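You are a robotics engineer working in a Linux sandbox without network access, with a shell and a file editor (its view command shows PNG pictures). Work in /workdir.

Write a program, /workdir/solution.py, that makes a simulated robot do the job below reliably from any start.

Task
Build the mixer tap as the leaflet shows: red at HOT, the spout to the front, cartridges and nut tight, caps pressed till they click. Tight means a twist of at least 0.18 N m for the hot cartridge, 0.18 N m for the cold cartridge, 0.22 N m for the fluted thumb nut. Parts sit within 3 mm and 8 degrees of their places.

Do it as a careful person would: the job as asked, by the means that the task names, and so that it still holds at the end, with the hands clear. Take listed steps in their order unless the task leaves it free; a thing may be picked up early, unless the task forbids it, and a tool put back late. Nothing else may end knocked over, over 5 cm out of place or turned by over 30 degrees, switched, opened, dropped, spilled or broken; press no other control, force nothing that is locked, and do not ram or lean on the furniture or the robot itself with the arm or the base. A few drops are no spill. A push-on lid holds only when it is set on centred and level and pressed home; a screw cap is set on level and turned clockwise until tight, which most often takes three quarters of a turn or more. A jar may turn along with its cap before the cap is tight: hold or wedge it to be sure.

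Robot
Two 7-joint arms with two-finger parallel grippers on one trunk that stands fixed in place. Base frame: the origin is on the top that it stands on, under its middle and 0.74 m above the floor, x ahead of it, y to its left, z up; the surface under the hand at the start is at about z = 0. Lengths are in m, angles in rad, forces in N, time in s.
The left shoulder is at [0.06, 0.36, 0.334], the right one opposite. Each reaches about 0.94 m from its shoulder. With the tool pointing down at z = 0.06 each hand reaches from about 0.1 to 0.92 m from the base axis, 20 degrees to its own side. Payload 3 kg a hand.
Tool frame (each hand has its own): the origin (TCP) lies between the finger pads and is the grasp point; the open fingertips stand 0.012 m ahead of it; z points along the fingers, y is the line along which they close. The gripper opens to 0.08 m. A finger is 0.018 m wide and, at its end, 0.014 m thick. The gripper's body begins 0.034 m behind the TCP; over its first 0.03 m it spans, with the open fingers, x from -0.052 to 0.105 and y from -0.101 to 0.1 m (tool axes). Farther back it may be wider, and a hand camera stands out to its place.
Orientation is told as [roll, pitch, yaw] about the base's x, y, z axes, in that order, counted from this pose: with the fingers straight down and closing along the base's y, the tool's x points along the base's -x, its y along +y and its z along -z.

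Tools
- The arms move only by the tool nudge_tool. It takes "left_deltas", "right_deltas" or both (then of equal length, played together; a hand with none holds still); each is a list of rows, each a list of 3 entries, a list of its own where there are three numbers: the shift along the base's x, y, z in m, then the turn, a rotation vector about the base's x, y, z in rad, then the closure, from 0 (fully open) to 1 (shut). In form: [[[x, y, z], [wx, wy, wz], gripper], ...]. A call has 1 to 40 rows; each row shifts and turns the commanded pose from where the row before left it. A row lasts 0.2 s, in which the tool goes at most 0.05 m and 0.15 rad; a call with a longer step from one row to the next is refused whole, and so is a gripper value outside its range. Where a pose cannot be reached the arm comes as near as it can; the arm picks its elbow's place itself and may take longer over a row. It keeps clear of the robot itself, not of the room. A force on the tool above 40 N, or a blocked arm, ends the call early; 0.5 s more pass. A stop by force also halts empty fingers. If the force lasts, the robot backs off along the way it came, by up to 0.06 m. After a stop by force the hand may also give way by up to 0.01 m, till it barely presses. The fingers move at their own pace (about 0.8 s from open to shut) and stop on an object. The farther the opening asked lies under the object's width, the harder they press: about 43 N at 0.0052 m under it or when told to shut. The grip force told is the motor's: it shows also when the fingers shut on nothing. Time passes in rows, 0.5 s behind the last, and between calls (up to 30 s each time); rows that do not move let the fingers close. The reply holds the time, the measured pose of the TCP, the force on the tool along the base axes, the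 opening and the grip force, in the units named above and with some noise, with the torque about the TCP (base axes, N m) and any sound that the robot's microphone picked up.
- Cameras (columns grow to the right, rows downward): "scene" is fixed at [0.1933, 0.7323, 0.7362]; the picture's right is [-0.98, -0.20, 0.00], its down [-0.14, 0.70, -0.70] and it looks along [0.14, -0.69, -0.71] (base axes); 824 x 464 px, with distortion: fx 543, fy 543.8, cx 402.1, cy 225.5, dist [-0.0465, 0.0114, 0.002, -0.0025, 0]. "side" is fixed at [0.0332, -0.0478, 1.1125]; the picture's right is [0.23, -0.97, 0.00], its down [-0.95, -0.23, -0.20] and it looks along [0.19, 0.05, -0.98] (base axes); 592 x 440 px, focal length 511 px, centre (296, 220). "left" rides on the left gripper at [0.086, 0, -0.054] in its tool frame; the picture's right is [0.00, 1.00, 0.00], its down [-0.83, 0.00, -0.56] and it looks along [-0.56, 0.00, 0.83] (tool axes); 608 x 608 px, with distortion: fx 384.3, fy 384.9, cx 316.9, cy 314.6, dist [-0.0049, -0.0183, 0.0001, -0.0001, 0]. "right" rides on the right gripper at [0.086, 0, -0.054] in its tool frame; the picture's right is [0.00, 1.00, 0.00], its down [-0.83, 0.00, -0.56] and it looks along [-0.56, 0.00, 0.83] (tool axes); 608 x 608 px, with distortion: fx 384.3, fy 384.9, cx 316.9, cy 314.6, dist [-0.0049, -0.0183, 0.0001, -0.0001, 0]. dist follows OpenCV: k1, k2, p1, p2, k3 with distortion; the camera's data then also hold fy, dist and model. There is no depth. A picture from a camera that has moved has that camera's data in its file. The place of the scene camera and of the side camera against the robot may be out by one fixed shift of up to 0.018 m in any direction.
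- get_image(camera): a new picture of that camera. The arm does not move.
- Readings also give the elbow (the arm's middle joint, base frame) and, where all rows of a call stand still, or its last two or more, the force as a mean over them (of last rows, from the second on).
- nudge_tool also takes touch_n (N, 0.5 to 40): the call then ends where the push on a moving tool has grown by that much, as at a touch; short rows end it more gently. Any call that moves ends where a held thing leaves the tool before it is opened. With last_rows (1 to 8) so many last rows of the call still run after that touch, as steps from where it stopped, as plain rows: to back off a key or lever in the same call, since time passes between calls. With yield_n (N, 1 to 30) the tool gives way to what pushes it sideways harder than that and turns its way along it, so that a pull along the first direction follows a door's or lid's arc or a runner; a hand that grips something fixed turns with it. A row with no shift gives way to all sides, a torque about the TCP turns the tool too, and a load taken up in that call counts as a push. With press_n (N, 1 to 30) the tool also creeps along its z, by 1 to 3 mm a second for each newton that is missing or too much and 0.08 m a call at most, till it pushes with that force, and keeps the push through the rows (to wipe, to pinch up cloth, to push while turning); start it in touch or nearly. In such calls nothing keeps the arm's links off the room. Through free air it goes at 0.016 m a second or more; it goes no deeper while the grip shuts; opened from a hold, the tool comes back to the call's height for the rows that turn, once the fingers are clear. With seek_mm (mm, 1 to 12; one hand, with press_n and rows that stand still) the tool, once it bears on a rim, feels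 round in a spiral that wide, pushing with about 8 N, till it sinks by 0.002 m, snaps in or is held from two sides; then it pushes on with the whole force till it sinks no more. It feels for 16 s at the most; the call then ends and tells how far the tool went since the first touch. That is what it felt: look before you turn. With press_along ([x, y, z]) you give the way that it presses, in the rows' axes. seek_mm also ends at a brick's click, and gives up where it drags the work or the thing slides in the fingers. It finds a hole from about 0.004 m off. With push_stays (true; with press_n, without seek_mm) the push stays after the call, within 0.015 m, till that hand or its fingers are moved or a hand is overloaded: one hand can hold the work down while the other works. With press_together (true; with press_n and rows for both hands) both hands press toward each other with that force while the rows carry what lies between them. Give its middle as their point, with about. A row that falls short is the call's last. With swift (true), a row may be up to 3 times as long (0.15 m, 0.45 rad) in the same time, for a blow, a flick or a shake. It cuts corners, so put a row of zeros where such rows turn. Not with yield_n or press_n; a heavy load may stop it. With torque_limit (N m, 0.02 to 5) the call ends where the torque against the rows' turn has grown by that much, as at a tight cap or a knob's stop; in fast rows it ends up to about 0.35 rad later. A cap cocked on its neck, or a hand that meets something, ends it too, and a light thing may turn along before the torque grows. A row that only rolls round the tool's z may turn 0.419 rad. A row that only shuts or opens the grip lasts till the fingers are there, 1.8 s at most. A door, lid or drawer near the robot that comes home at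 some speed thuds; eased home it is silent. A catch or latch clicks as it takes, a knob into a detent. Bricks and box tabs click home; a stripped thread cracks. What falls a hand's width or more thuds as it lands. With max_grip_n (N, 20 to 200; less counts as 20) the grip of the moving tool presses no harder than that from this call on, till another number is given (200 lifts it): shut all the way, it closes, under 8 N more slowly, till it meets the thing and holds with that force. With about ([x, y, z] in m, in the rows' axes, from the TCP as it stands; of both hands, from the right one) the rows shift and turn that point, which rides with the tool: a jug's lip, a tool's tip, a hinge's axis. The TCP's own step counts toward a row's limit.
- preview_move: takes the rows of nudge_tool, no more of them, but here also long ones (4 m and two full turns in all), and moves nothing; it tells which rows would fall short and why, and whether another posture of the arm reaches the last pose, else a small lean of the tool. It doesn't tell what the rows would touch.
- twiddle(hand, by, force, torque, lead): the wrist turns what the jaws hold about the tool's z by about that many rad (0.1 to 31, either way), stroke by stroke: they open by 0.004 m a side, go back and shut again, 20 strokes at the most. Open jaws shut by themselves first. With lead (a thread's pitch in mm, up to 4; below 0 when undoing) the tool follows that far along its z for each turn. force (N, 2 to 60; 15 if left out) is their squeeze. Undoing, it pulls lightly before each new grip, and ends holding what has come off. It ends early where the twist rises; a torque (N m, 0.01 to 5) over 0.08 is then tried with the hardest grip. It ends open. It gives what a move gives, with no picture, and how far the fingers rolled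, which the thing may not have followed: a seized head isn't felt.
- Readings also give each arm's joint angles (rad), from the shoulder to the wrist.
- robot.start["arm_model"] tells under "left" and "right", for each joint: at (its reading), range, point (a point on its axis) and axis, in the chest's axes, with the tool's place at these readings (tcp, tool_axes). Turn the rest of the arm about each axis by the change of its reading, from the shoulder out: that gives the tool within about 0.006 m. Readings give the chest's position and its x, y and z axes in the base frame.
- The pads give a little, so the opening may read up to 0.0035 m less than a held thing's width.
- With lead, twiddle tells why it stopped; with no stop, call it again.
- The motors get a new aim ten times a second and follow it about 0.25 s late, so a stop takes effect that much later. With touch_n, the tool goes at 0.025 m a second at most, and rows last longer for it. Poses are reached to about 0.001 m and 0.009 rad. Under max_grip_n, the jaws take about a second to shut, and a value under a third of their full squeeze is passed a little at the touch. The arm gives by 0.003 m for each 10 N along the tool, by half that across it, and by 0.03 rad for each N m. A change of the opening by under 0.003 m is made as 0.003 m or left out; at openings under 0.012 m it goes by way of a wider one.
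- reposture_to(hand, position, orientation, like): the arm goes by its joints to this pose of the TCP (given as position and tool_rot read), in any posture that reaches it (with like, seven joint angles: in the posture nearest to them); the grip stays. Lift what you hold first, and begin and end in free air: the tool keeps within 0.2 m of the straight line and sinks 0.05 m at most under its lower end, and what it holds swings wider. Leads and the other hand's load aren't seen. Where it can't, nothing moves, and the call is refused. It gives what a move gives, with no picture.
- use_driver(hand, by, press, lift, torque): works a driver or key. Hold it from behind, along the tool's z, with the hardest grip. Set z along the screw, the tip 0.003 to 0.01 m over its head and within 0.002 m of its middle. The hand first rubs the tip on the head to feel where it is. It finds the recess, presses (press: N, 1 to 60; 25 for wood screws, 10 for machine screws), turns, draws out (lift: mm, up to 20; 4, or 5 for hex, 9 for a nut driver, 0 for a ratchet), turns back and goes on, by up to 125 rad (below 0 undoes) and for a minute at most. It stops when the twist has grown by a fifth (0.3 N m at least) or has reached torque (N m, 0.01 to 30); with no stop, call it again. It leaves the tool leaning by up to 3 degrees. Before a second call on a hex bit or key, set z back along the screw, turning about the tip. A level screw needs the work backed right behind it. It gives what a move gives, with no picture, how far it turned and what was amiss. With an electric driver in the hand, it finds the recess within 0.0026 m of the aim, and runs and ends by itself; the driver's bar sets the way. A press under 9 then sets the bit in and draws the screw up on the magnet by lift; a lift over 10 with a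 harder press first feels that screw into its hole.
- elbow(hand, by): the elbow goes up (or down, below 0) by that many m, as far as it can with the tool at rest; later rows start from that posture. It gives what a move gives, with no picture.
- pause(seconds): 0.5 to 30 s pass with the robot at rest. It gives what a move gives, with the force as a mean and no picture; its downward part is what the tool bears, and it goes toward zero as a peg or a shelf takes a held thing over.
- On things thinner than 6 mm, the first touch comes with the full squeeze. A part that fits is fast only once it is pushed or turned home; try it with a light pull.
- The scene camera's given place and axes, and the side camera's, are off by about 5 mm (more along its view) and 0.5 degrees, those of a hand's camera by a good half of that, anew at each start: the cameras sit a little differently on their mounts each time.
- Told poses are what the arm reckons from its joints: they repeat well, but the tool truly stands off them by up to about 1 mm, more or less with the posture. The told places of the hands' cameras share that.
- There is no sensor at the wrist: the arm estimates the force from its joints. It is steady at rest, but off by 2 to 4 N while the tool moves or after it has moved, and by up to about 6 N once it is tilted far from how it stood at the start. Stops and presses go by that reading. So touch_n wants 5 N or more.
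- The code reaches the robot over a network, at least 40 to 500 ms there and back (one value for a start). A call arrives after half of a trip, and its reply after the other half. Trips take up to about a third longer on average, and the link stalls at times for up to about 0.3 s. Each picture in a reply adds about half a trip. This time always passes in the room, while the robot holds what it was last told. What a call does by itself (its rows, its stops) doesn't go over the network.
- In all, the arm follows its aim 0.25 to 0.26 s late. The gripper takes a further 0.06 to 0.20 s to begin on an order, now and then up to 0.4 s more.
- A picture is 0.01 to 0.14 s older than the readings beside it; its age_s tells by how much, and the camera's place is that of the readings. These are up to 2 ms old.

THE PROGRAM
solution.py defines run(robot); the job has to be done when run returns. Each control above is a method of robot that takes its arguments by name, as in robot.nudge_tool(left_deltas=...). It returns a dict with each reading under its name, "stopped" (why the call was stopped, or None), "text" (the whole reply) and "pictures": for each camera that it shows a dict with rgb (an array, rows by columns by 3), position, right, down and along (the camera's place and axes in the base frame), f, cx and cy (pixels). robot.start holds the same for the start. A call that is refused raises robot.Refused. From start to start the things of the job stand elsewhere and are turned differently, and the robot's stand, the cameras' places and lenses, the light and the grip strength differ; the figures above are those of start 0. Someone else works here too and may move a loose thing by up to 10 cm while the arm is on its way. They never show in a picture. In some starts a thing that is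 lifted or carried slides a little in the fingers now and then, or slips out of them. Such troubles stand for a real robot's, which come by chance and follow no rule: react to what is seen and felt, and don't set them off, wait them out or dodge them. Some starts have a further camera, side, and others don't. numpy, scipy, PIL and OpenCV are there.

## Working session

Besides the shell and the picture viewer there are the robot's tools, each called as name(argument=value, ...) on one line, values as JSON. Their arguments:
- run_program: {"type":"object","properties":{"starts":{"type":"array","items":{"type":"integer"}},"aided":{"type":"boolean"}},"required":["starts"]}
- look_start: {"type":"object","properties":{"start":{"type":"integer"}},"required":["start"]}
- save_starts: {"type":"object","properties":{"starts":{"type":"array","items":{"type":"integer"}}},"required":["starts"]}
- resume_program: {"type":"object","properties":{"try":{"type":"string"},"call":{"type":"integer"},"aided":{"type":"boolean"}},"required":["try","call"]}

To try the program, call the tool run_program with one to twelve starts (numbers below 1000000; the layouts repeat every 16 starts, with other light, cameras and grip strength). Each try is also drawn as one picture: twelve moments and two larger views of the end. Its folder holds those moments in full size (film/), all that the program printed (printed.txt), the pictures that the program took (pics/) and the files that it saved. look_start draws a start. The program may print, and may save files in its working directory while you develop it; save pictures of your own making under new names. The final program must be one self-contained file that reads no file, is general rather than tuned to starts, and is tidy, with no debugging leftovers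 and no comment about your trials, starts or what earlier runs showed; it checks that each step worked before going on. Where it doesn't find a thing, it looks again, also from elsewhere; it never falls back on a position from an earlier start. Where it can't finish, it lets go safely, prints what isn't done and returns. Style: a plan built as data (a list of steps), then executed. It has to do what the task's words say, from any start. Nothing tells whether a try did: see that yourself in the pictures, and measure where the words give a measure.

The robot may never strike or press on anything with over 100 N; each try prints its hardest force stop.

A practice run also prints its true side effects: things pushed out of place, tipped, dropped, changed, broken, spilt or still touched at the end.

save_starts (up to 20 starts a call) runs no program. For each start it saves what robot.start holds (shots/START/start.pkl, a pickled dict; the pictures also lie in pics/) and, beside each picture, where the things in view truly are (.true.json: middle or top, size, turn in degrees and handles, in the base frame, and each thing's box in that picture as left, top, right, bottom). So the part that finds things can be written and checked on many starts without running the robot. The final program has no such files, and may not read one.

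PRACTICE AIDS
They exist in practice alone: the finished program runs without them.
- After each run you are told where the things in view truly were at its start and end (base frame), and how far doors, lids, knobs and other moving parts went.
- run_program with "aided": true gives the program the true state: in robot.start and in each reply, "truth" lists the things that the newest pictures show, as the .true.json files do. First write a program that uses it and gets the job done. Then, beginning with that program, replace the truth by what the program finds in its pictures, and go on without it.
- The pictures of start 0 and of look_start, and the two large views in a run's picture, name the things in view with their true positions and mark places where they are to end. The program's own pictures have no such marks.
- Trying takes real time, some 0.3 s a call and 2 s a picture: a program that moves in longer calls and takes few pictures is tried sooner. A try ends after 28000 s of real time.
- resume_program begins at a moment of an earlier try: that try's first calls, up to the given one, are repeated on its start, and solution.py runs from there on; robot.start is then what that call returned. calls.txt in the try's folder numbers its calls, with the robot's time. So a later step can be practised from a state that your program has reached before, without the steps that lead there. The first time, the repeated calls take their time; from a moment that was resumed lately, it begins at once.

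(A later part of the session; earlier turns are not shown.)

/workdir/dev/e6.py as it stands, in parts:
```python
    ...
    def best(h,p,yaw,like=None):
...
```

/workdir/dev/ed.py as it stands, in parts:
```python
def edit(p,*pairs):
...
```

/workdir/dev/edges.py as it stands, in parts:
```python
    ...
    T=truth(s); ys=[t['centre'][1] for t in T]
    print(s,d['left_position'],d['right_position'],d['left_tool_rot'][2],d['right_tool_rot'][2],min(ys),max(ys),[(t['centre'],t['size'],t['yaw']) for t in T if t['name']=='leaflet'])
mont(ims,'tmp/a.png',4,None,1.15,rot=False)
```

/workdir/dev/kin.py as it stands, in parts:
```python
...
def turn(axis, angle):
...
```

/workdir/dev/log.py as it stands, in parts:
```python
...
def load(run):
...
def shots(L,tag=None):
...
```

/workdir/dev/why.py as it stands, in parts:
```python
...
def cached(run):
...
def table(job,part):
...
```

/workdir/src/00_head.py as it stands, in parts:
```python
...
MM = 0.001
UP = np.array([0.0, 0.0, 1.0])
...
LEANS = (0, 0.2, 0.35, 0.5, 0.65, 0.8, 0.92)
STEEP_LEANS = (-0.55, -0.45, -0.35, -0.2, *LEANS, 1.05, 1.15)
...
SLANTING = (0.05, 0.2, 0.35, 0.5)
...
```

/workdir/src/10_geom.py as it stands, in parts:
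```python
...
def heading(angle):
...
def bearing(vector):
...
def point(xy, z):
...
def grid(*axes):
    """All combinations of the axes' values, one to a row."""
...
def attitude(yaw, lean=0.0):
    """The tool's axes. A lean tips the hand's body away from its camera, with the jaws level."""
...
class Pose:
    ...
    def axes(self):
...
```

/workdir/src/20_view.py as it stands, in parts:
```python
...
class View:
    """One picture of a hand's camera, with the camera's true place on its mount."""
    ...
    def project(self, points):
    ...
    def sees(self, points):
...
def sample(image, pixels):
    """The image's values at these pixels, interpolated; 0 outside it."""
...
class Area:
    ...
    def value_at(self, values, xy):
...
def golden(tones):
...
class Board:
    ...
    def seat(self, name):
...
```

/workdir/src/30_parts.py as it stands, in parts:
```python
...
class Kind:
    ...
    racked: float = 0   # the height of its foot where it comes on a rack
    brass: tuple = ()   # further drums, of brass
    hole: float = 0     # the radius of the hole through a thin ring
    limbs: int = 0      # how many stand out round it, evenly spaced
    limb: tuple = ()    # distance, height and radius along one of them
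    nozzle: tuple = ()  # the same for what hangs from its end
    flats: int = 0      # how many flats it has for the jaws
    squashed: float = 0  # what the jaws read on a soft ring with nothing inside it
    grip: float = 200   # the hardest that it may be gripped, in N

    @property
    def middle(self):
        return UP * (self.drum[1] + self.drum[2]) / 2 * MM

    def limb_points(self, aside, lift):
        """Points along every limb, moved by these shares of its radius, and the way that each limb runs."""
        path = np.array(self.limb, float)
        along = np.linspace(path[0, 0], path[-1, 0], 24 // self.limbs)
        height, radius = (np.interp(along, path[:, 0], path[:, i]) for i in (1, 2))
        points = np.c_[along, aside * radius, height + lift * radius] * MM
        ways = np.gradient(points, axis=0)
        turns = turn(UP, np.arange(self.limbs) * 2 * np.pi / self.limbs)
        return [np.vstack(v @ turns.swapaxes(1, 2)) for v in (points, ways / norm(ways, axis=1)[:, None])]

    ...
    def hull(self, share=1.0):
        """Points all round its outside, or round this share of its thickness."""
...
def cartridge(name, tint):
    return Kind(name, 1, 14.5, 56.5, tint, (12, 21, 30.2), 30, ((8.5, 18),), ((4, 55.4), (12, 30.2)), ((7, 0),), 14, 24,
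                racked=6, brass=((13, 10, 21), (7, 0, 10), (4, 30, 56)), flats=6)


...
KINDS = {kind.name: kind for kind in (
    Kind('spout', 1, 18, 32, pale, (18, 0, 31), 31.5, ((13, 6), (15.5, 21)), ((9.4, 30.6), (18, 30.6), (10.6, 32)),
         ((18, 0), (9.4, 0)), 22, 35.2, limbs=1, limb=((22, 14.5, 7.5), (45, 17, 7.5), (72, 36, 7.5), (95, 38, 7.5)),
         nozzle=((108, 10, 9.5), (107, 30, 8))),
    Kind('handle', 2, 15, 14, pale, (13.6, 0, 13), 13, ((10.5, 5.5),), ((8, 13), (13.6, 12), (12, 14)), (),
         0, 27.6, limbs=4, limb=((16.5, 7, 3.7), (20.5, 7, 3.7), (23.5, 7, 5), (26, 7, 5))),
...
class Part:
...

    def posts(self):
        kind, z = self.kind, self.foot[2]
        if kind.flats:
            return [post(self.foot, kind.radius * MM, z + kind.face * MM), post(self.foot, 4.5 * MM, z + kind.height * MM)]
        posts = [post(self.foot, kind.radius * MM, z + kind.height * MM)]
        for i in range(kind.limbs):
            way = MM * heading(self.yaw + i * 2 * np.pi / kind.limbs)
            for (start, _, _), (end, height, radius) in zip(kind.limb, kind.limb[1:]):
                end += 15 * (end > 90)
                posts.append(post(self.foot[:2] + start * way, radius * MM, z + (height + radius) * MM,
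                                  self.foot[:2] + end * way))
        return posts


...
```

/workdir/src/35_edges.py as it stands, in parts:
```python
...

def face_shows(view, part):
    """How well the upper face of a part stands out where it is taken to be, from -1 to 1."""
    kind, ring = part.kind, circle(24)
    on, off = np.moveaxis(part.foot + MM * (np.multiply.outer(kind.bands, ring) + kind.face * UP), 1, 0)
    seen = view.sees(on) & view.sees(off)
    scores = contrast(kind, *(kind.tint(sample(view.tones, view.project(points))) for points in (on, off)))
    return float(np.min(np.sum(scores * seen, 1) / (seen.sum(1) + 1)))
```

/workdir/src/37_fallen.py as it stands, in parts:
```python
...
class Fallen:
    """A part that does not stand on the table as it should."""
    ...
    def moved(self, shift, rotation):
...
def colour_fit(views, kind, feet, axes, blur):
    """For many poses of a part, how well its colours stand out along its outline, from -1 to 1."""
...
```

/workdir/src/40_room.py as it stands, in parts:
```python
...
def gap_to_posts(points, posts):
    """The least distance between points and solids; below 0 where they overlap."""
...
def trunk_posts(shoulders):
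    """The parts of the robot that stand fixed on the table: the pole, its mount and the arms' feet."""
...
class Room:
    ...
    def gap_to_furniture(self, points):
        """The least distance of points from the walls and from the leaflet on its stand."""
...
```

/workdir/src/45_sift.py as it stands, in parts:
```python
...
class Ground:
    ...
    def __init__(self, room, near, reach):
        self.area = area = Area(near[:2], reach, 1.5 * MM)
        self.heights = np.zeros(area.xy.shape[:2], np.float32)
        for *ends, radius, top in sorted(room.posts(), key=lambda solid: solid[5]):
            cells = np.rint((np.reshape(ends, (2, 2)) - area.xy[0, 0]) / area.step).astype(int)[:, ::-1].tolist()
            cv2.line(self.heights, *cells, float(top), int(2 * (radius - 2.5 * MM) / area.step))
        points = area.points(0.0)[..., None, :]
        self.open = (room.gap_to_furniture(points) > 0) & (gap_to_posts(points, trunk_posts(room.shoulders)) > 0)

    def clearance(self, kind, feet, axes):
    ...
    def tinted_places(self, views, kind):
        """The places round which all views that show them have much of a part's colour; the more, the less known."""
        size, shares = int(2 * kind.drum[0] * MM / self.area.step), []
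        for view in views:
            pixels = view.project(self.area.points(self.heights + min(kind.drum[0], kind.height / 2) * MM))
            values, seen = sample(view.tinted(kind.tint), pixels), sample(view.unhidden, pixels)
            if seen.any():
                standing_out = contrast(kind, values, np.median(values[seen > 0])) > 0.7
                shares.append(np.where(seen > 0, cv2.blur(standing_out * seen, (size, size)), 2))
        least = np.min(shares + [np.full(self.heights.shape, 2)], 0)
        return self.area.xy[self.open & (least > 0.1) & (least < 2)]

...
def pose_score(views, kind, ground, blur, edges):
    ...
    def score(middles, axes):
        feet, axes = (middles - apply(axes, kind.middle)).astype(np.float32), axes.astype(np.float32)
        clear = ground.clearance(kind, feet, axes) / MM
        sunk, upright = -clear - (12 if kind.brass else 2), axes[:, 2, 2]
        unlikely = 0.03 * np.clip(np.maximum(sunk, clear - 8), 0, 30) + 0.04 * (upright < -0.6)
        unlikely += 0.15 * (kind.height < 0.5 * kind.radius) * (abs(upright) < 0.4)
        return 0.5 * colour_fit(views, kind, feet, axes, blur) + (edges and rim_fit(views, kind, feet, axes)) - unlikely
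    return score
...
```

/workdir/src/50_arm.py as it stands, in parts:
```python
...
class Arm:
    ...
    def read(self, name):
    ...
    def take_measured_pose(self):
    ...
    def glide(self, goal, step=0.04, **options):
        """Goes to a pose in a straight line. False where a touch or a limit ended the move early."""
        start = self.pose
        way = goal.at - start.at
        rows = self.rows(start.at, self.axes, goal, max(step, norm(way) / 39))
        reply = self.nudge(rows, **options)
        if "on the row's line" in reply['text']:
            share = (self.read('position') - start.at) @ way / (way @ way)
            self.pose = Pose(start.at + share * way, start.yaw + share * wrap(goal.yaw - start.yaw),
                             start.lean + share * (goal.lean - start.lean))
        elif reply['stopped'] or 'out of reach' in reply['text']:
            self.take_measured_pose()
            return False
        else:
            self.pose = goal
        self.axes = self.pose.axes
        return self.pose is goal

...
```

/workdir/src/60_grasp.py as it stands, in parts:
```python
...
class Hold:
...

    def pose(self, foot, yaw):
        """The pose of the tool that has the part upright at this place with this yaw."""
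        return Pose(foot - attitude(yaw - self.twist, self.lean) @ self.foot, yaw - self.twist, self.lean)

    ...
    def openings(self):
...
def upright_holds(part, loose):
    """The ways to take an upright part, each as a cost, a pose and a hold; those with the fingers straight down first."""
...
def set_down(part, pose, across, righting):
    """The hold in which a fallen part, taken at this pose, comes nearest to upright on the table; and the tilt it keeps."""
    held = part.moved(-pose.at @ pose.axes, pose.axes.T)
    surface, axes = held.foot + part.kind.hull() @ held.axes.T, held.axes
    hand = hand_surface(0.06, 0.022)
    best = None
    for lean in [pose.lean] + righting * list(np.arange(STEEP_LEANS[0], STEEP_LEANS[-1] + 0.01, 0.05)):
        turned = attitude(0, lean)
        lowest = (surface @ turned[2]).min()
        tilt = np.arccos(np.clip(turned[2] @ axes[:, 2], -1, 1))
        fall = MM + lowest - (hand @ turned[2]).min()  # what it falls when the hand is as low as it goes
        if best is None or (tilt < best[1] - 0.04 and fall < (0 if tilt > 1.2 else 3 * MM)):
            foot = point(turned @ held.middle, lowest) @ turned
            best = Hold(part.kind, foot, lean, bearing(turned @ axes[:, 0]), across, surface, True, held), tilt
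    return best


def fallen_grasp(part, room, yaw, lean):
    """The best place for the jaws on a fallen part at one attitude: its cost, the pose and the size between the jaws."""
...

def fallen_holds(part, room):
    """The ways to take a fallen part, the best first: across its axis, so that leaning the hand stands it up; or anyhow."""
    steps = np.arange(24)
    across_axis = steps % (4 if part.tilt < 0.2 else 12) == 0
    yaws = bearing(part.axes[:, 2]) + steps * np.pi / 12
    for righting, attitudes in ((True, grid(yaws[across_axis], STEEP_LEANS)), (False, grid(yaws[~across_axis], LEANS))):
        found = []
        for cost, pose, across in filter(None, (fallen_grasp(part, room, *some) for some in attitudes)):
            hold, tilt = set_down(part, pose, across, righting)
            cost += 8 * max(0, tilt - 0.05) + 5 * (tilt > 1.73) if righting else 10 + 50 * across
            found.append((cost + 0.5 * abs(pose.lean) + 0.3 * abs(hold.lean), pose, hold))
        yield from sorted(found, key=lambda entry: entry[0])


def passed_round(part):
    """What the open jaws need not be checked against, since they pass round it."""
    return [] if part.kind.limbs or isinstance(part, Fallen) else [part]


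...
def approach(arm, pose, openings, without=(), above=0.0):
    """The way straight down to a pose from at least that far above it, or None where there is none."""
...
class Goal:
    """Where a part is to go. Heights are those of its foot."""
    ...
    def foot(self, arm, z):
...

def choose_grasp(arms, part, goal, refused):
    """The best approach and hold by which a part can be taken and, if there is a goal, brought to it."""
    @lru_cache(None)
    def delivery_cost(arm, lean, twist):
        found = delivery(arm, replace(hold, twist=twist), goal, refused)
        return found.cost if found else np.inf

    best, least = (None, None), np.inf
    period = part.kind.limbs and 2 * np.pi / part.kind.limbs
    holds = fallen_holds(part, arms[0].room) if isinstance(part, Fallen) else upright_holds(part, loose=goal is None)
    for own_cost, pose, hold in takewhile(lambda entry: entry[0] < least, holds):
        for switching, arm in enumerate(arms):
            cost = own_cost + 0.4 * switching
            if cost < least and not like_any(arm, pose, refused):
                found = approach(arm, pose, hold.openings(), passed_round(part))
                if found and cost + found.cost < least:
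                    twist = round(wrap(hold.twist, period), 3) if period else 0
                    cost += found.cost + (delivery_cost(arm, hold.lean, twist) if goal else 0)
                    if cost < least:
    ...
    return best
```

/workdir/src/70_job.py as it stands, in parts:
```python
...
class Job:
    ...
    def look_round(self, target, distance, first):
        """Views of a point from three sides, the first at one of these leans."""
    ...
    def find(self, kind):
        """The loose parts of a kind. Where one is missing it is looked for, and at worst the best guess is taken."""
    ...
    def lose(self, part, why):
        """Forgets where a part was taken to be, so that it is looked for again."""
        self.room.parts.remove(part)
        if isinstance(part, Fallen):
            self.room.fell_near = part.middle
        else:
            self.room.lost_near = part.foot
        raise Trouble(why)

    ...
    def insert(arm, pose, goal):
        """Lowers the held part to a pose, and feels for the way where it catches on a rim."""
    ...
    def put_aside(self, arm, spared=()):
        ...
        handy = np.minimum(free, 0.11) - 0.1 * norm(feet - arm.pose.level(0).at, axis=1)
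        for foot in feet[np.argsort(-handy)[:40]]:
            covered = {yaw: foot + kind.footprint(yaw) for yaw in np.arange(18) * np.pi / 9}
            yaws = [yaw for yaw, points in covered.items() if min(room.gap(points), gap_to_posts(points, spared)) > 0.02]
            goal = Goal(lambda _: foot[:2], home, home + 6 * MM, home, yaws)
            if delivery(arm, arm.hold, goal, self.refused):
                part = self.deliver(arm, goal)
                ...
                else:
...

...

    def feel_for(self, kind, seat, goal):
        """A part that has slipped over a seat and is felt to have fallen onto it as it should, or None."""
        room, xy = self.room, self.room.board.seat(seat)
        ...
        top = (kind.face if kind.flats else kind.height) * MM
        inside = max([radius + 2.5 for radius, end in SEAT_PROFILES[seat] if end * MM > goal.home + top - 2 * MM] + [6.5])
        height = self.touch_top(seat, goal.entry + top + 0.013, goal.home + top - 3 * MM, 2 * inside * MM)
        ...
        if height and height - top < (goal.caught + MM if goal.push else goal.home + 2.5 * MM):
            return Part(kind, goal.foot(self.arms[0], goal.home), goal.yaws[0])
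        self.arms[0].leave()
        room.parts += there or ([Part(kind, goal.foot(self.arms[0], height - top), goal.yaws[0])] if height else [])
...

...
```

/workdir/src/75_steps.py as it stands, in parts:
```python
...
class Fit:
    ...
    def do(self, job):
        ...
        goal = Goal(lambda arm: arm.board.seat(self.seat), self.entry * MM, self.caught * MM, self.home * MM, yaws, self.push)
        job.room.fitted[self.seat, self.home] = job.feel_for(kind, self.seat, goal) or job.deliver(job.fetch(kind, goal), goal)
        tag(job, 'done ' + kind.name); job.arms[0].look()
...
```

View /workdir/tmp/a.png

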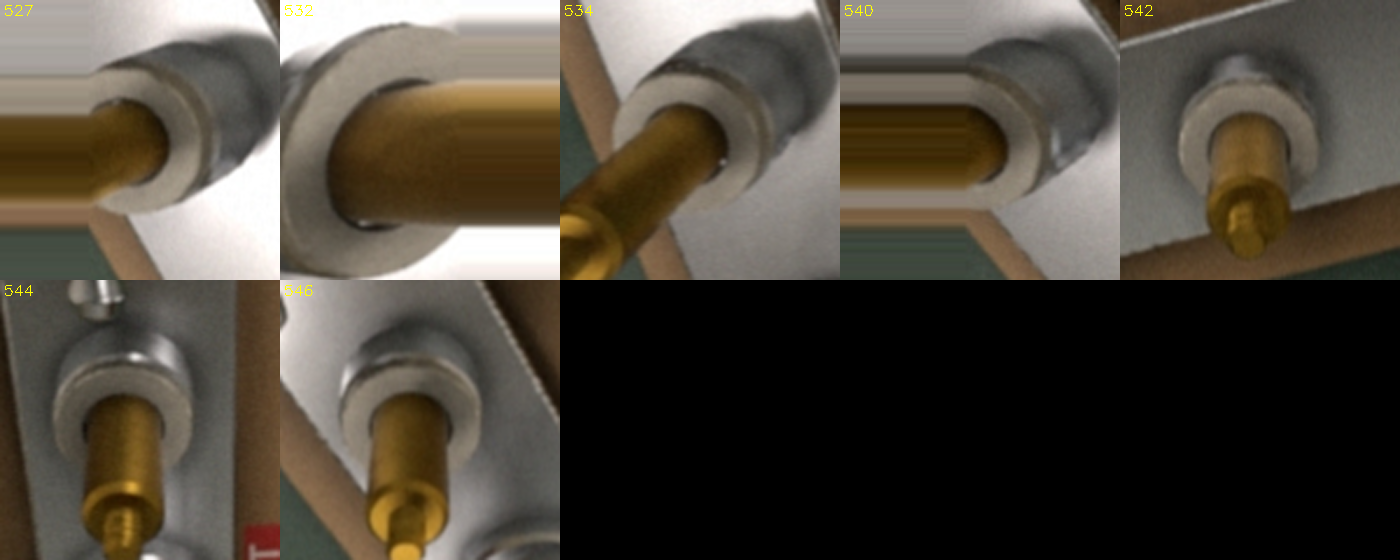

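```bash
cd /workdir && export OMP_NUM_THREADS=1; grep -n -A3 "^def golden\|^def brown\|^def pale" src/20_view.py; cat > tmp/q9.py <<'E'
import sys,re; sys.path.insert(0,'dev')
from why import *
for run,a,b in (('040_start28',513,724),('039_start12',280,320),('040_start22',520,600),('040_start24',200,400),('039_start8',258,275)):
    L=load(run); M={e[2]:e[3] for e in L if e[0]=='note' and e[1]=='mount'}; B={e[2]:Board(*e[4]) for e in L if e[0]=='note' and e[1]=='mount'}; n=0
    for e,side,p,st in shots(L):
        if a<=e[1]<=b and n<7:
            v=View(p,M[side],st[side+'_width']); foot=point(B[side].seat('middle'),0.04); d=v.origin-foot
            if norm(d)<0.27 and v.sees(foot) and v.sees(foot+0.02*UP):
                t=point(heading(bearing(d)),0); n+=1
                g=golden(sample(v.tones,v.project(foot+MM*(8.8*t+np.outer([-3,-2,-1,0,1,2,3,4,5,6,7,8,12],UP)))))
                print(run,e[1],f'{norm(d):.2f} {np.degrees(np.arccos(d[2]/norm(d))):.0f}',' '.join(f'{x:.1f}' for x in g/g[-1]),f'{g[-1]:.2f}', np.clip(g[:-1]/g[-1],0,1).sum().round(1))
E
python tmp/q9.py
```

```text
117:def pale(tones):
118-    return 2 * np.minimum(tones[..., 0], tones[..., 2]) - tones[..., 1]
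119-
120-
--
125:def golden(tones):
126-    return np.minimum(tones[..., 0], tones[..., 1]) - tones[..., 2]
127-
128-
129:def brown(tones):
130-    return np.minimum(2 * (tones[..., 0] - tones[..., 1]), 2 * (tones[..., 1] - tones[..., 2]))
131-
132-
040_start28 534 0.26 41 0.0 -0.0 -0.0 -0.0 -0.0 0.1 0.3 0.5 0.6 0.7 0.8 0.8 1.0 0.39 3.9
040_start28 542 0.22 22 0.1 0.1 0.1 0.1 0.1 0.2 0.3 0.4 0.5 0.6 0.8 0.9 1.0 0.29 4.1
040_start28 544 0.23 31 0.1 0.1 0.1 0.1 0.1 0.2 0.4 0.6 0.7 0.9 0.9 0.9 1.0 0.41 5.2
040_start28 546 0.22 31 -0.0 -0.0 0.0 0.1 0.2 0.4 0.7 0.9 0.9 1.0 1.0 1.0 1.0 0.32 6.2
040_start28 567 0.22 22 0.1 0.1 0.1 0.1 0.1 0.1 0.2 0.3 0.5 0.6 0.7 0.8 1.0 0.28 3.6
040_start28 569 0.22 31 0.1 0.1 0.1 0.1 0.1 0.2 0.4 0.7 0.9 0.9 0.9 0.9 1.0 0.36 5.3
040_start28 571 0.23 31 -0.0 -0.0 -0.0 -0.0 0.1 0.3 0.5 0.7 0.8 0.9 1.0 1.0 1.0 0.37 5.2
039_start12 283 0.21 21 0.9 0.9 0.9 1.0 0.9 0.9 0.9 0.9 0.9 1.0 1.0 0.9 1.0 0.21 11.1
039_start12 285 0.26 40 0.7 0.7 0.7 0.8 0.9 0.9 0.9 0.9 0.9 0.9 1.0 1.0 1.0 0.49 10.2
039_start12 287 0.23 29 0.4 0.4 0.3 0.3 0.4 0.5 0.6 0.7 0.8 0.8 1.0 1.1 1.0 0.09 7.2
039_start12 289 0.23 24 0.7 0.7 0.7 0.8 0.8 0.8 0.8 0.8 0.9 0.9 1.0 1.0 1.0 0.35 9.9
039_start12 291 0.21 22 0.7 0.8 0.8 0.8 0.8 0.8 0.9 0.9 0.9 0.9 0.9 1.0 1.0 0.28 10.2
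039_start12 293 0.25 39 0.4 0.5 0.7 0.8 0.8 0.9 1.0 1.0 0.9 0.9 0.9 1.0 1.0 0.40 9.9
039_start12 295 0.22 19 0.8 0.9 0.9 0.9 0.8 0.8 0.8 0.8 0.9 0.9 0.9 1.0 1.0 0.22 10.4
040_start22 531 0.23 36 0.7 0.7 0.8 0.8 0.8 0.8 0.9 0.9 1.0 0.9 1.0 1.0 1.0 0.50 10.3
040_start22 535 0.21 22 0.9 0.9 0.9 0.8 0.9 0.9 0.9 0.9 0.9 1.0 1.0 1.0 1.0 0.28 11.1
040_start22 543 0.25 32 0.7 0.7 0.7 0.7 0.8 0.8 0.8 0.9 0.9 0.9 0.9 0.9 1.0 0.51 9.7
040_start22 545 0.25 28 0.6 0.7 0.7 0.8 0.8 0.8 0.8 0.9 0.9 1.0 1.0 0.9 1.0 0.39 9.8
040_start22 547 0.23 20 0.8 0.9 0.9 0.8 0.9 0.9 0.9 1.0 1.0 1.0 1.0 1.0 1.0 0.24 10.9
040_start22 571 0.21 19 0.9 0.8 0.8 0.8 0.8 0.8 0.9 0.9 0.9 0.9 0.9 0.9 1.0 0.21 10.4
040_start22 579 0.24 35 0.7 0.7 0.7 0.7 0.8 0.8 0.9 0.9 0.9 0.9 0.9 1.0 1.0 0.51 10.1
040_start24 276 0.17 42 0.8 0.8 0.8 0.8 0.9 0.9 0.9 1.0 1.0 1.0 1.0 1.0 1.0 0.47 10.8
040_start24 353 0.18 34 0.7 0.6 0.7 0.7 0.7 0.7 0.7 0.7 0.8 0.9 1.0 1.0 1.0 0.18 9.1
040_start24 370 0.19 19 0.6 0.6 0.6 0.6 0.7 0.7 0.8 0.8 0.9 0.9 0.9 1.0 1.0 0.24 9.0
040_start24 388 0.16 23 0.9 0.9 0.9 0.9 1.0 1.0 0.9 0.9 0.9 1.0 1.0 1.0 1.0 0.18 11.3
```

```bash
cd /workdir && export OMP_NUM_THREADS=1; for a in "221 224" "243 250" "271 274" "489 492" "321 324"; do python dev/show.py 040_start22 $a | grep -v "preview\|get_image\|NOTE" | cut -c1-140; echo; done
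```

```text
221 426s nudge r pre cold cartridge  [289.6, -678.2, 27.2] [-0.004, 0.202, 2.094] F [-1.6, -2.5, -2.7] w 0.0246 30.8
223 434s nudge r carry cold cartridge  [369.1, -308.1, 85.1] [0.0, 0.206, 0.002] F [-2.8, 0.0, -0.2] w 0.0074 31.0
224 434s nudge r carry cold cartridge  [369.8, -308.4, 84.2] [-0.002, 0.202, 0.002] F [-1.0, -0.4, -1.2] w 0.0222 0.2

243 475s nudge l tile  [289.7, -295.0, 71.8] [-0.002, 0.0, -0.468] F [0.8, -0.6, -1.3] w 0.0339 0.0
244 478s nudge l tile {'touch_n': 6} [290.3, -295.6, 14.8] [-0.002, 0.0, -0.468] F [0.1, -1.2, -0.2] w 0.0339 0.1
245 480s nudge l tile  [290.4, -295.5, 14.8] [-0.002, 0.0, -0.468] F [0.2, -1.2, -0.1] w 0.0277 31.5
247 485s nudge l carry cold cartridge  [205.2, -75.5, 27.8] [0.003, 1.005, 0.7] F [-0.9, 3.2, -2.6] w 0.0277 31.1
248 486s nudge l insert cold cartridge {'touch_n': 6} [204.5, -75.6, 23.1] [0.003, 1.002, 0.698] F [0.3, 2.1, -0.9] w 0.0277 31.1
249 487s nudge l insert cold cartridge  [204.6, -75.6, 23.0] [0.003, 1.002, 0.698] F [-0.2, 1.7, -0.6] w 0.0335 0.1
250 488s nudge l insert cold cartridge  [204.5, -75.1, 63.9] [0.002, 1.0, 0.7] F [0.9, 3.3, -0.3] w 0.0335 0.0

271 534s nudge r tile {'touch_n': 6} [178.3, -78.1, 15.0] [0.0, -0.197, 0.826] F [-0.1, -0.4, -2.3] w 0.0464 0.0
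272 536s nudge r tile  [178.5, -78.0, 15.1] [0.0, -0.199, 0.826] F [0.0, -0.5, -2.2] w 0.0 18.2
273 538s nudge r tile  [178.5, -78.0, 15.0] [0.0, -0.199, 0.826] F [0.2, -0.5, -2.2] w 0.0456 0.0
274 539s nudge r tile  [178.2, -78.6, 70.0] [-0.002, -0.197, 0.827] F [-1.2, -1.0, -3.5] w 0.0456 0.0

489 1010s nudge r tile {'touch_n': 6} [172.7, -103.3, 69.8] [-0.002, -0.199, 0.522] F [0.2, -0.3, -2.6] w 0.0456 0.1
490 1011s nudge r tile  [172.7, -103.3, 69.8] [-0.002, -0.199, 0.522] F [0.2, -0.3, -2.6] w 0.0 21.4
491 1012s nudge r tile  [172.7, -103.3, 69.7] [-0.002, -0.199, 0.522] F [0.3, -0.4, -2.6] w 0.0464 0.2
492 1013s nudge r tile  [172.7, -103.3, 69.7] [-0.002, -0.199, 0.522] F [0.1, -0.3, -2.6] w 0.0464 0.1 right hand out of reach, approached a

321 643s nudge l tile {'touch_n': 6} [191.5, -94.9, 20.0] [0.002, -0.201, 1.661] F [1.0, -0.3, 1.7] w 0.0456 0.1
322 644s nudge l tile  [191.5, -94.9, 19.9] [0.002, -0.201, 1.661] F [0.9, -0.1, 1.6] w 0.0277 30.9
324 650s nudge l carry cold cartridge  [210.3, -76.0, 36.6] [0.002, 0.15, 3.093] F [-1.2, -0.3, 2.8] w 0.0 23.8 stopped in row 22 (left hand
```

```bash
cd /workdir && export OMP_NUM_THREADS=1; cat > tmp/q1.py <<'E'
import sys; sys.path.insert(0,'dev')
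from log import *
for e in load('040_start22'):
    if e[0]=='call' and 485<=e[1]<=489 and e[2]!='get_image':
        r=e[3].get('right_deltas'); print(e[1],e[2],r and (len(r),np.sum([x[0] for x in r],0)),e[4].get('right_position'),e[4].get('right_joint angles'),repr(e[4]['text'][:e[4]['text'].find('time_s')][:300]))
E
python tmp/q1.py
```

```text
485 preview_move (2, array([-0.032, -0.073, -0.145])) None None 'every row is in reac'
486 nudge_tool (7, array([-0.032, -0.073, -0.09 ])) [0.1728, -0.103, 0.07] [0.213, 0.059, 0.679, 2.925, -1.716, 0.112, 2.072] ''
487 nudge_tool (1, array([0.   , 0.   , 0.002])) [0.1727, -0.1034, 0.072] [0.216, 0.045, 0.675, 2.932, -1.688, 0.101, 2.047] ''
488 nudge_tool (15, array([ 0.   ,  0.   , -0.057])) [0.1726, -0.1033, 0.0698] [0.04, 0.072, 0.846, 2.927, -1.716, 0.126, 2.065] ''
489 nudge_tool (28, array([-0.   , -0.   , -0.055])) [0.1727, -0.1033, 0.0698] [0.042, 0.072, 0.846, 2.927, -1.716, 0.126, 2.065] ''
```

```bash
cd /workdir && export OMP_NUM_THREADS=1; cat > tmp/q1.py <<'E'
import sys; sys.path.insert(0,'dev')
from log import *
for e in load('040_start22'):
    if e[0]=='call' and 488<=e[1]<=489:
        print(e[4]['stopped'],[l for l in e[4]['text'].splitlines() if not l.startswith(('left_','right_','chest','time'))])
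E
python tmp/q1.py | cut -c1-700; grep -n -A4 "def value_at" src/20_view.py;  grep -n -A8 "^def sample" src/20_view.py
```

```text
None ["right hand out of reach, approached as far as the arm can: row 2 (row 2: the arm would meet the robot's body; short by 0.004 m and 0.0 rad)", "right joints allow a turn about the tool's z of: [0.0, -5.585]"]
None ["right joints allow a turn about the tool's z of: [0.0, -5.585]"]
99:    def value_at(self, values, xy):
100-        return sample(values, ((xy - self.xy[0, 0]) / self.step)[..., ::-1])
101-
102-    def peaks(self, values, apart, count):
103-        """The highest local maxima above 0, as pairs of a value and a place."""
75:def sample(image, pixels):
76-    """The image's values at these pixels, interpolated; 0 outside it."""
77-    flat = pixels.reshape(-1, 2).astype(np.float32)
78-    padded = np.resize(flat, (-(-len(flat) // 1024), 1024, 2))
79-    values = cv2.remap(image, padded, None, cv2.INTER_LINEAR)
80-    return values.reshape(-1, *image.shape[2:])[:len(flat)].reshape(pixels.shape[:-1] + image.shape[2:])
81-
82-
83-class Area:
```

```bash
cd /workdir && export OMP_NUM_THREADS=1; cat > tmp/q10.py <<'E'
import sys,re; sys.path.insert(0,'dev')
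from why import *
job=cached('039_start5'); job.room.parts=[]; job.room.racks=[]
for name in sys.argv[1:]:
    k=KINDS[name]; axes=turn([0,1,0],np.pi/2)
    if name=='spout': axes=turn([0,1,0],np.pi/2)@turn(UP,np.pi/2-0.075)
    p=Fallen(k,np.array([0.45,-0.25,0.0]),axes); p.foot[2]=-(k.hull()@axes.T)[:,2].min(); job.room.parts=[p]
    t0=time.time()
    for c,pose,h in islice(fallen_holds(p,job.room),7):
        up=attitude(0,h.lean)[2]@h.fallen.axes[:,2]
        print(name,f'c{c:.1f} yaw {pose.yaw:.1f} lean {pose.lean:.2f} z {pose.at[2]*1e3:.0f} in part',((pose.at-p.foot)@p.axes*1e3).round(),f'down {h.lean:.2f} tilt {np.arccos(min(1,up)):.2f}',[a.side[0] for a in job.arms if approach(a,pose,h.openings())])
    print(round(time.time()-t0,1),'s')
E
python tmp/q10.py 'cold cartridge' bell bush
```

```text
cold cartridge c1.3 yaw 3.1 lean -0.45 z 17 in part [-4.  0. 17.] down 1.00 tilt 0.12 ['r']
cold cartridge c1.6 yaw 0.0 lean 0.92 z 16 in part [-3.  0. 17.] down -0.50 tilt 0.15 ['r']
cold cartridge c2.1 yaw 3.1 lean -0.35 z 17 in part [-4.  0. 18.] down 1.00 tilt 0.22 ['r']
cold cartridge c2.1 yaw 3.1 lean -0.55 z 24 in part [-11.   0.  19.] down 1.00 tilt 0.02 ['r']
cold cartridge c2.5 yaw 0.0 lean 0.80 z 16 in part [-3.  0. 18.] down -0.50 tilt 0.27 ['r']
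cold cartridge c3.2 yaw 3.1 lean -0.20 z 15 in part [-2.  0. 17.] down 1.00 tilt 0.37 ['l', 'r']
cold cartridge c3.3 yaw 0.0 lean 0.65 z 16 in part [-3.  0. 19.] down -0.55 tilt 0.37 ['r']
0.4 s
bell c0.8 yaw 3.1 lean -0.45 z 21 in part [-1.  0. 21.] down 1.05 tilt 0.07 ['r']
bell c0.9 yaw 3.1 lean -0.55 z 24 in part [-4.  0. 25.] down 1.00 tilt 0.02 ['r']
bell c1.1 yaw 0.0 lean 0.92 z 21 in part [-1.  0. 22.] down -0.55 tilt 0.10 ['r']
bell c1.1 yaw 3.1 lean -0.35 z 20 in part [-0.  0. 24.] down 1.10 tilt 0.12 ['r']
bell c1.3 yaw 0.0 lean 1.05 z 25 in part [-5.  0. 23.] down -0.55 tilt 0.03 ['r']
bell c2.0 yaw 0.0 lean 0.80 z 21 in part [-1.  0. 22.] down -0.55 tilt 0.22 ['r']
bell c2.2 yaw 3.1 lean -0.20 z 19 in part [ 1.  0. 23.] down 1.10 tilt 0.27 ['l', 'r']
0.3 s
bush c2.8 yaw 3.1 lean -0.45 z 16 in part [-9.  0.  9.] down 0.85 tilt 0.27 ['r']
bush c2.8 yaw 0.0 lean 0.92 z 17 in part [-9.  0. 11.] down -0.45 tilt 0.20 ['r']
bush c3.7 yaw 0.0 lean 0.80 z 17 in part [-9.  0. 10.] down -0.45 tilt 0.32 ['r']
bush c3.9 yaw 3.1 lean -0.20 z 15 in part [-7.  0.  8.] down 0.90 tilt 0.47 ['l', 'r']
bush c4.7 yaw 0.0 lean 0.65 z 16 in part [-9.  0.  9.] down -0.45 tilt 0.47 ['r']
bush c5.0 yaw 3.1 lean -0.35 z 16 in part [-8.  0.  6.] down 0.65 tilt 0.57 ['l', 'r']
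bush c5.2 yaw 0.0 lean 0.50 z 16 in part [-9.  0.  9.] down -0.50 tilt 0.57 ['r']
0.4 s
```

```bash
cd /workdir && export OMP_NUM_THREADS=1; cat > tmp/e.py <<'E'
import sys; sys.path.insert(0,'dev')
from ed import edit
edit('30_parts.py',('''    grip: float = 200   # the hardest that it may be gripped, in N
''','''    grip: float = 200   # the hardest that it may be gripped, in N
    steady: float = 0.5  # the tilt from which it settles upright when it is let go
'''),("(4, 30, 56)), flats=6)","(4, 30, 56)), flats=6, steady=0.16)"),
("nozzle=((108, 10, 9.5), (107, 30, 8))),","nozzle=((108, 10, 9.5), (107, 30, 8)), steady=0.33),"))
edit('35_edges.py',('''def face_shows(''','''def ring_sits(views, foot):
    """Whether a slip ring hides the foot of the brass post, which the chrome under it would mirror."""
    shown = 0
    for view in views:
        near_side = foot + point(8.8 * MM * heading(bearing(view.origin - foot)), 0)
        shown = shown + golden(sample(view.tones, view.project(near_side + np.outer([0, 0.012], UP))))
    return bool(views) and shown[0] < 0.35 * shown[1]


def face_shows('''))
edit('37_fallen.py',('''    def posts(self):''','''    def nozzle(self):
        """The nozzle of a spout, as a part of its own."""
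        distance, height, radius = self.kind.nozzle[0]
        return Fallen(replace(self.kind, drum=(radius, 0, 2 * height)), self.foot + distance * MM * self.axes[:, 0], self.axes)

    def posts(self):'''))
edit('45_sift.py',("""        self.open = (room.gap_to_furniture(points) > 0) & (gap_to_posts(points, trunk_posts(room.shoulders)) > 0)
""","""        self.barred = np.float32(np.minimum(room.gap_to_furniture(points), gap_to_posts(points, trunk_posts(room.shoulders))) < 0)
"""),("self.area.xy[self.open & (least","self.area.xy[(self.barred == 0) & (least"),
("""        return 0.5 * colour_fit(""","""        unlikely += 0.4 * ground.area.value_at(ground.barred, middles[:, :2])
        return 0.5 * colour_fit("""))
edit('50_arm.py',("""        elif reply['stopped'] or 'out of reach' in reply['text']:
            self.take_measured_pose()
            return False""","""        elif reply['stopped'] or 'out of reach' in reply['text'] or norm(self.read('position') - goal.at) > 0.015:
            self.take_measured_pose()
            return False"""))
edit('60_grasp.py',(('def fallen_holds(','def passed_round'),'''def fallen_holds(part, room, righting):
    """The ways to take a fallen part, the best first: across its axis, so that leaning the hand rights it; or anyhow."""
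    steps = np.arange(0, 24, (3 if np.sin(part.tilt) < 0.2 else 12) if righting else 1)
    attitudes = grid(bearing(part.axes[:, 2]) + steps * np.pi / 12, STEEP_LEANS if righting else LEANS)
    gripped = part.nozzle() if righting and part.kind.nozzle and part.tilt > 0.8 else part
    found = []
    for cost, pose, across in filter(None, (fallen_grasp(gripped, room, *some) for some in attitudes)):
        hold = set_down(part, pose, across, righting)
        if not righting or hold.tilt < (1.73 if part.tilt > 2 else part.kind.steady):  # from upside down it takes two turns
            cost += 8 * max(0, hold.tilt - 0.05) if righting else 20 + 50 * across
            found.append((cost + 0.5 * abs(pose.lean) + 0.3 * abs(hold.lean), pose, hold))
    return sorted(found, key=lambda entry: entry[0])


'''),
("""upright on the table; and the tilt it keeps.\"\"\"""","""upright on the table.\"\"\""""),
("""        if best is None or (tilt < best[1] - 0.04""","""        if best is None or (tilt < best.tilt - 0.04"""),
("across, surface, True, held), tilt","across, surface, True, held)"),
('''    def pose(self, foot, yaw):''','''    @property
    def tilt(self):
        """What the part keeps of its tilt when it is set down."""
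        return self.fallen.moved(0, attitude(0, self.lean)).tilt if self.fallen else 0.0

    def pose(self, foot, yaw):'''),
('''    holds = fallen_holds(part, arms[0].room) if isinstance(part, Fallen) else upright_holds(part, loose=goal is None)
''','''    if isinstance(part, Fallen):
        holds = (entry for righting in (True, False) for entry in fallen_holds(part, arms[0].room, righting))
    else:
        holds = upright_holds(part, loose=goal is None)
'''),
('''def choose_grasp(''','''def righting_test(arms, hold):
    """A function that tells whether a held part, laid down at a place with a yaw, stands there or can be righted."""
    if hold.tilt < hold.kind.steady:
        return lambda foot, yaw: True
    room = arms[0].room
    origin = point(room.board.xy - [0.15, 0], 0)
    laid = hold.pose(origin, 0)
    part = hold.fallen.moved(laid.at, laid.axes)
    holds = fallen_holds(part, replace(room, board=None, parts=[part], racks=[], fitted={}), True)[:3]

    def test(foot, yaw):
        ways = (approach(arm, Pose(foot + turn(UP, yaw) @ (pose.at - origin), pose.yaw + yaw, pose.lean), again.openings())
                for _, pose, again in holds for arm in arms)
        return any(way and way.cost < 1.5 for way in ways)
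    return test


def choose_grasp('''))
edit('70_job.py',('''        for foot in feet[np.argsort(-handy)[:40]]:
''','''        for suits, foot in product((righting_test(self.arms, arm.hold), None), feet[np.argsort(-handy)[:60]]):
'''),
('''            goal = Goal(lambda _: foot[:2], home, home + 6 * MM, home, yaws)
''','''            goal = Goal(lambda _: foot[:2], home, home + 6 * MM, home, [yaw for yaw in yaws if not suits or suits(foot, yaw)])
'''),
('''        self.room.parts.remove(part)
        foot = (part.foot''','''        self.room.parts.remove(part)
        self.room.mirages = [other for other in self.room.mirages if other.kind is not kind]
        foot = (part.foot'''),
('''is felt to have fallen onto it''','''is found to have fallen onto it'''),
('''        inside = max([radius''','''        seated = Part(kind, goal.foot(self.arms[0], goal.home), goal.yaws[0])
        if goal.entry > goal.home + top + 0.04:  # too deep beside the post for the fingertips
            return seated if ring_sits(self.look_round(seated.foot, 0.22, SLANTING), seated.foot) else None
        inside = max([radius'''),
("            return Part(kind, goal.foot(self.arms[0], goal.home), goal.yaws[0])\n","            return seated\n"),
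('def feel_for(','def fallen_home('))
edit('75_steps.py',('job.feel_for(','job.fallen_home('))
E
python tmp/e.py; sed -i 's/fallen_holds(p,job.room)/fallen_holds(p,job.room,True)/' tmp/q10.py; python tmp/q10.py spout 'cold cartridge' flange
```

```text
0.4 s
cold cartridge c1.3 yaw 3.1 lean -0.45 z 17 in part [-4.  0. 17.] down 1.00 tilt 0.12 ['r']
cold cartridge c1.6 yaw 0.0 lean 0.92 z 16 in part [-3.  0. 17.] down -0.50 tilt 0.15 ['r']
cold cartridge c2.1 yaw 3.1 lean -0.55 z 24 in part [-11.   0.  19.] down 1.00 tilt 0.02 ['r']
0.4 s
flange c1.6 yaw 0.0 lean 1.05 z 26 in part [-1.  0.  9.] down -0.35 tilt 0.17 ['r']
flange c1.8 yaw 0.0 lean 0.92 z 26 in part [-1.  0.  8.] down -0.45 tilt 0.20 ['r']
flange c1.9 yaw 3.1 lean -0.55 z 27 in part [-2.  0.  8.] down 0.80 tilt 0.22 ['r']
flange c1.9 yaw 3.1 lean -0.45 z 29 in part [-3.  0.  8.] down 0.90 tilt 0.22 ['r']
flange c2.4 yaw 0.0 lean 1.15 z 31 in part [-5.  0.  6.] down -0.20 tilt 0.22 ['r']
flange c2.4 yaw 0.0 lean 0.80 z 28 in part [-2.  0.  9.] down -0.50 tilt 0.27 ['r']
flange c2.7 yaw 3.1 lean -0.35 z 28 in part [-2.  0.  7.] down 0.90 tilt 0.32 ['l', 'r']
0.5 s
```

```bash
cd /workdir && wc -l src/* && cat dev/mk.sh && cat tmp/q10.py
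```

```text
    70 src/00_head.py
   164 src/10_geom.py
   230 src/20_view.py
   251 src/30_parts.py
    78 src/35_edges.py
   144 src/37_fallen.py
   161 src/40_room.py
   116 src/45_sift.py
   311 src/50_arm.py
   240 src/60_grasp.py
   417 src/70_job.py
   188 src/75_steps.py
    50 src/80_plan.py
  2420 total
#!/bin/bash
cd /workdir; cat src/00_head.py dev/spy.py $(ls src/*.py | tail -n +2) > solution.py; python -m py_compile solution.py && wc -l solution.py
import sys,re; sys.path.insert(0,'dev')
from why import *
job=cached('039_start5'); job.room.parts=[]; job.room.racks=[]
for name in sys.argv[1:]:
    k=KINDS[name]; axes=turn([0,1,0],np.pi/2)
    if name=='spout': axes=turn([0,1,0],np.pi/2)@turn(UP,np.pi/2-0.075)
    p=Fallen(k,np.array([0.45,-0.25,0.0]),axes); p.foot[2]=-(k.hull()@axes.T)[:,2].min(); job.room.parts=[p]
    t0=time.time()
    for c,pose,h in islice(fallen_holds(p,job.room,True),7):
        up=attitude(0,h.lean)[2]@h.fallen.axes[:,2]
        print(name,f'c{c:.1f} yaw {pose.yaw:.1f} lean {pose.lean:.2f} z {pose.at[2]*1e3:.0f} in part',((pose.at-p.foot)@p.axes*1e3).round(),f'down {h.lean:.2f} tilt {np.arccos(min(1,up)):.2f}',[a.side[0] for a in job.arms if approach(a,pose,h.openings())])
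    print(round(time.time()-t0,1),'s')
```

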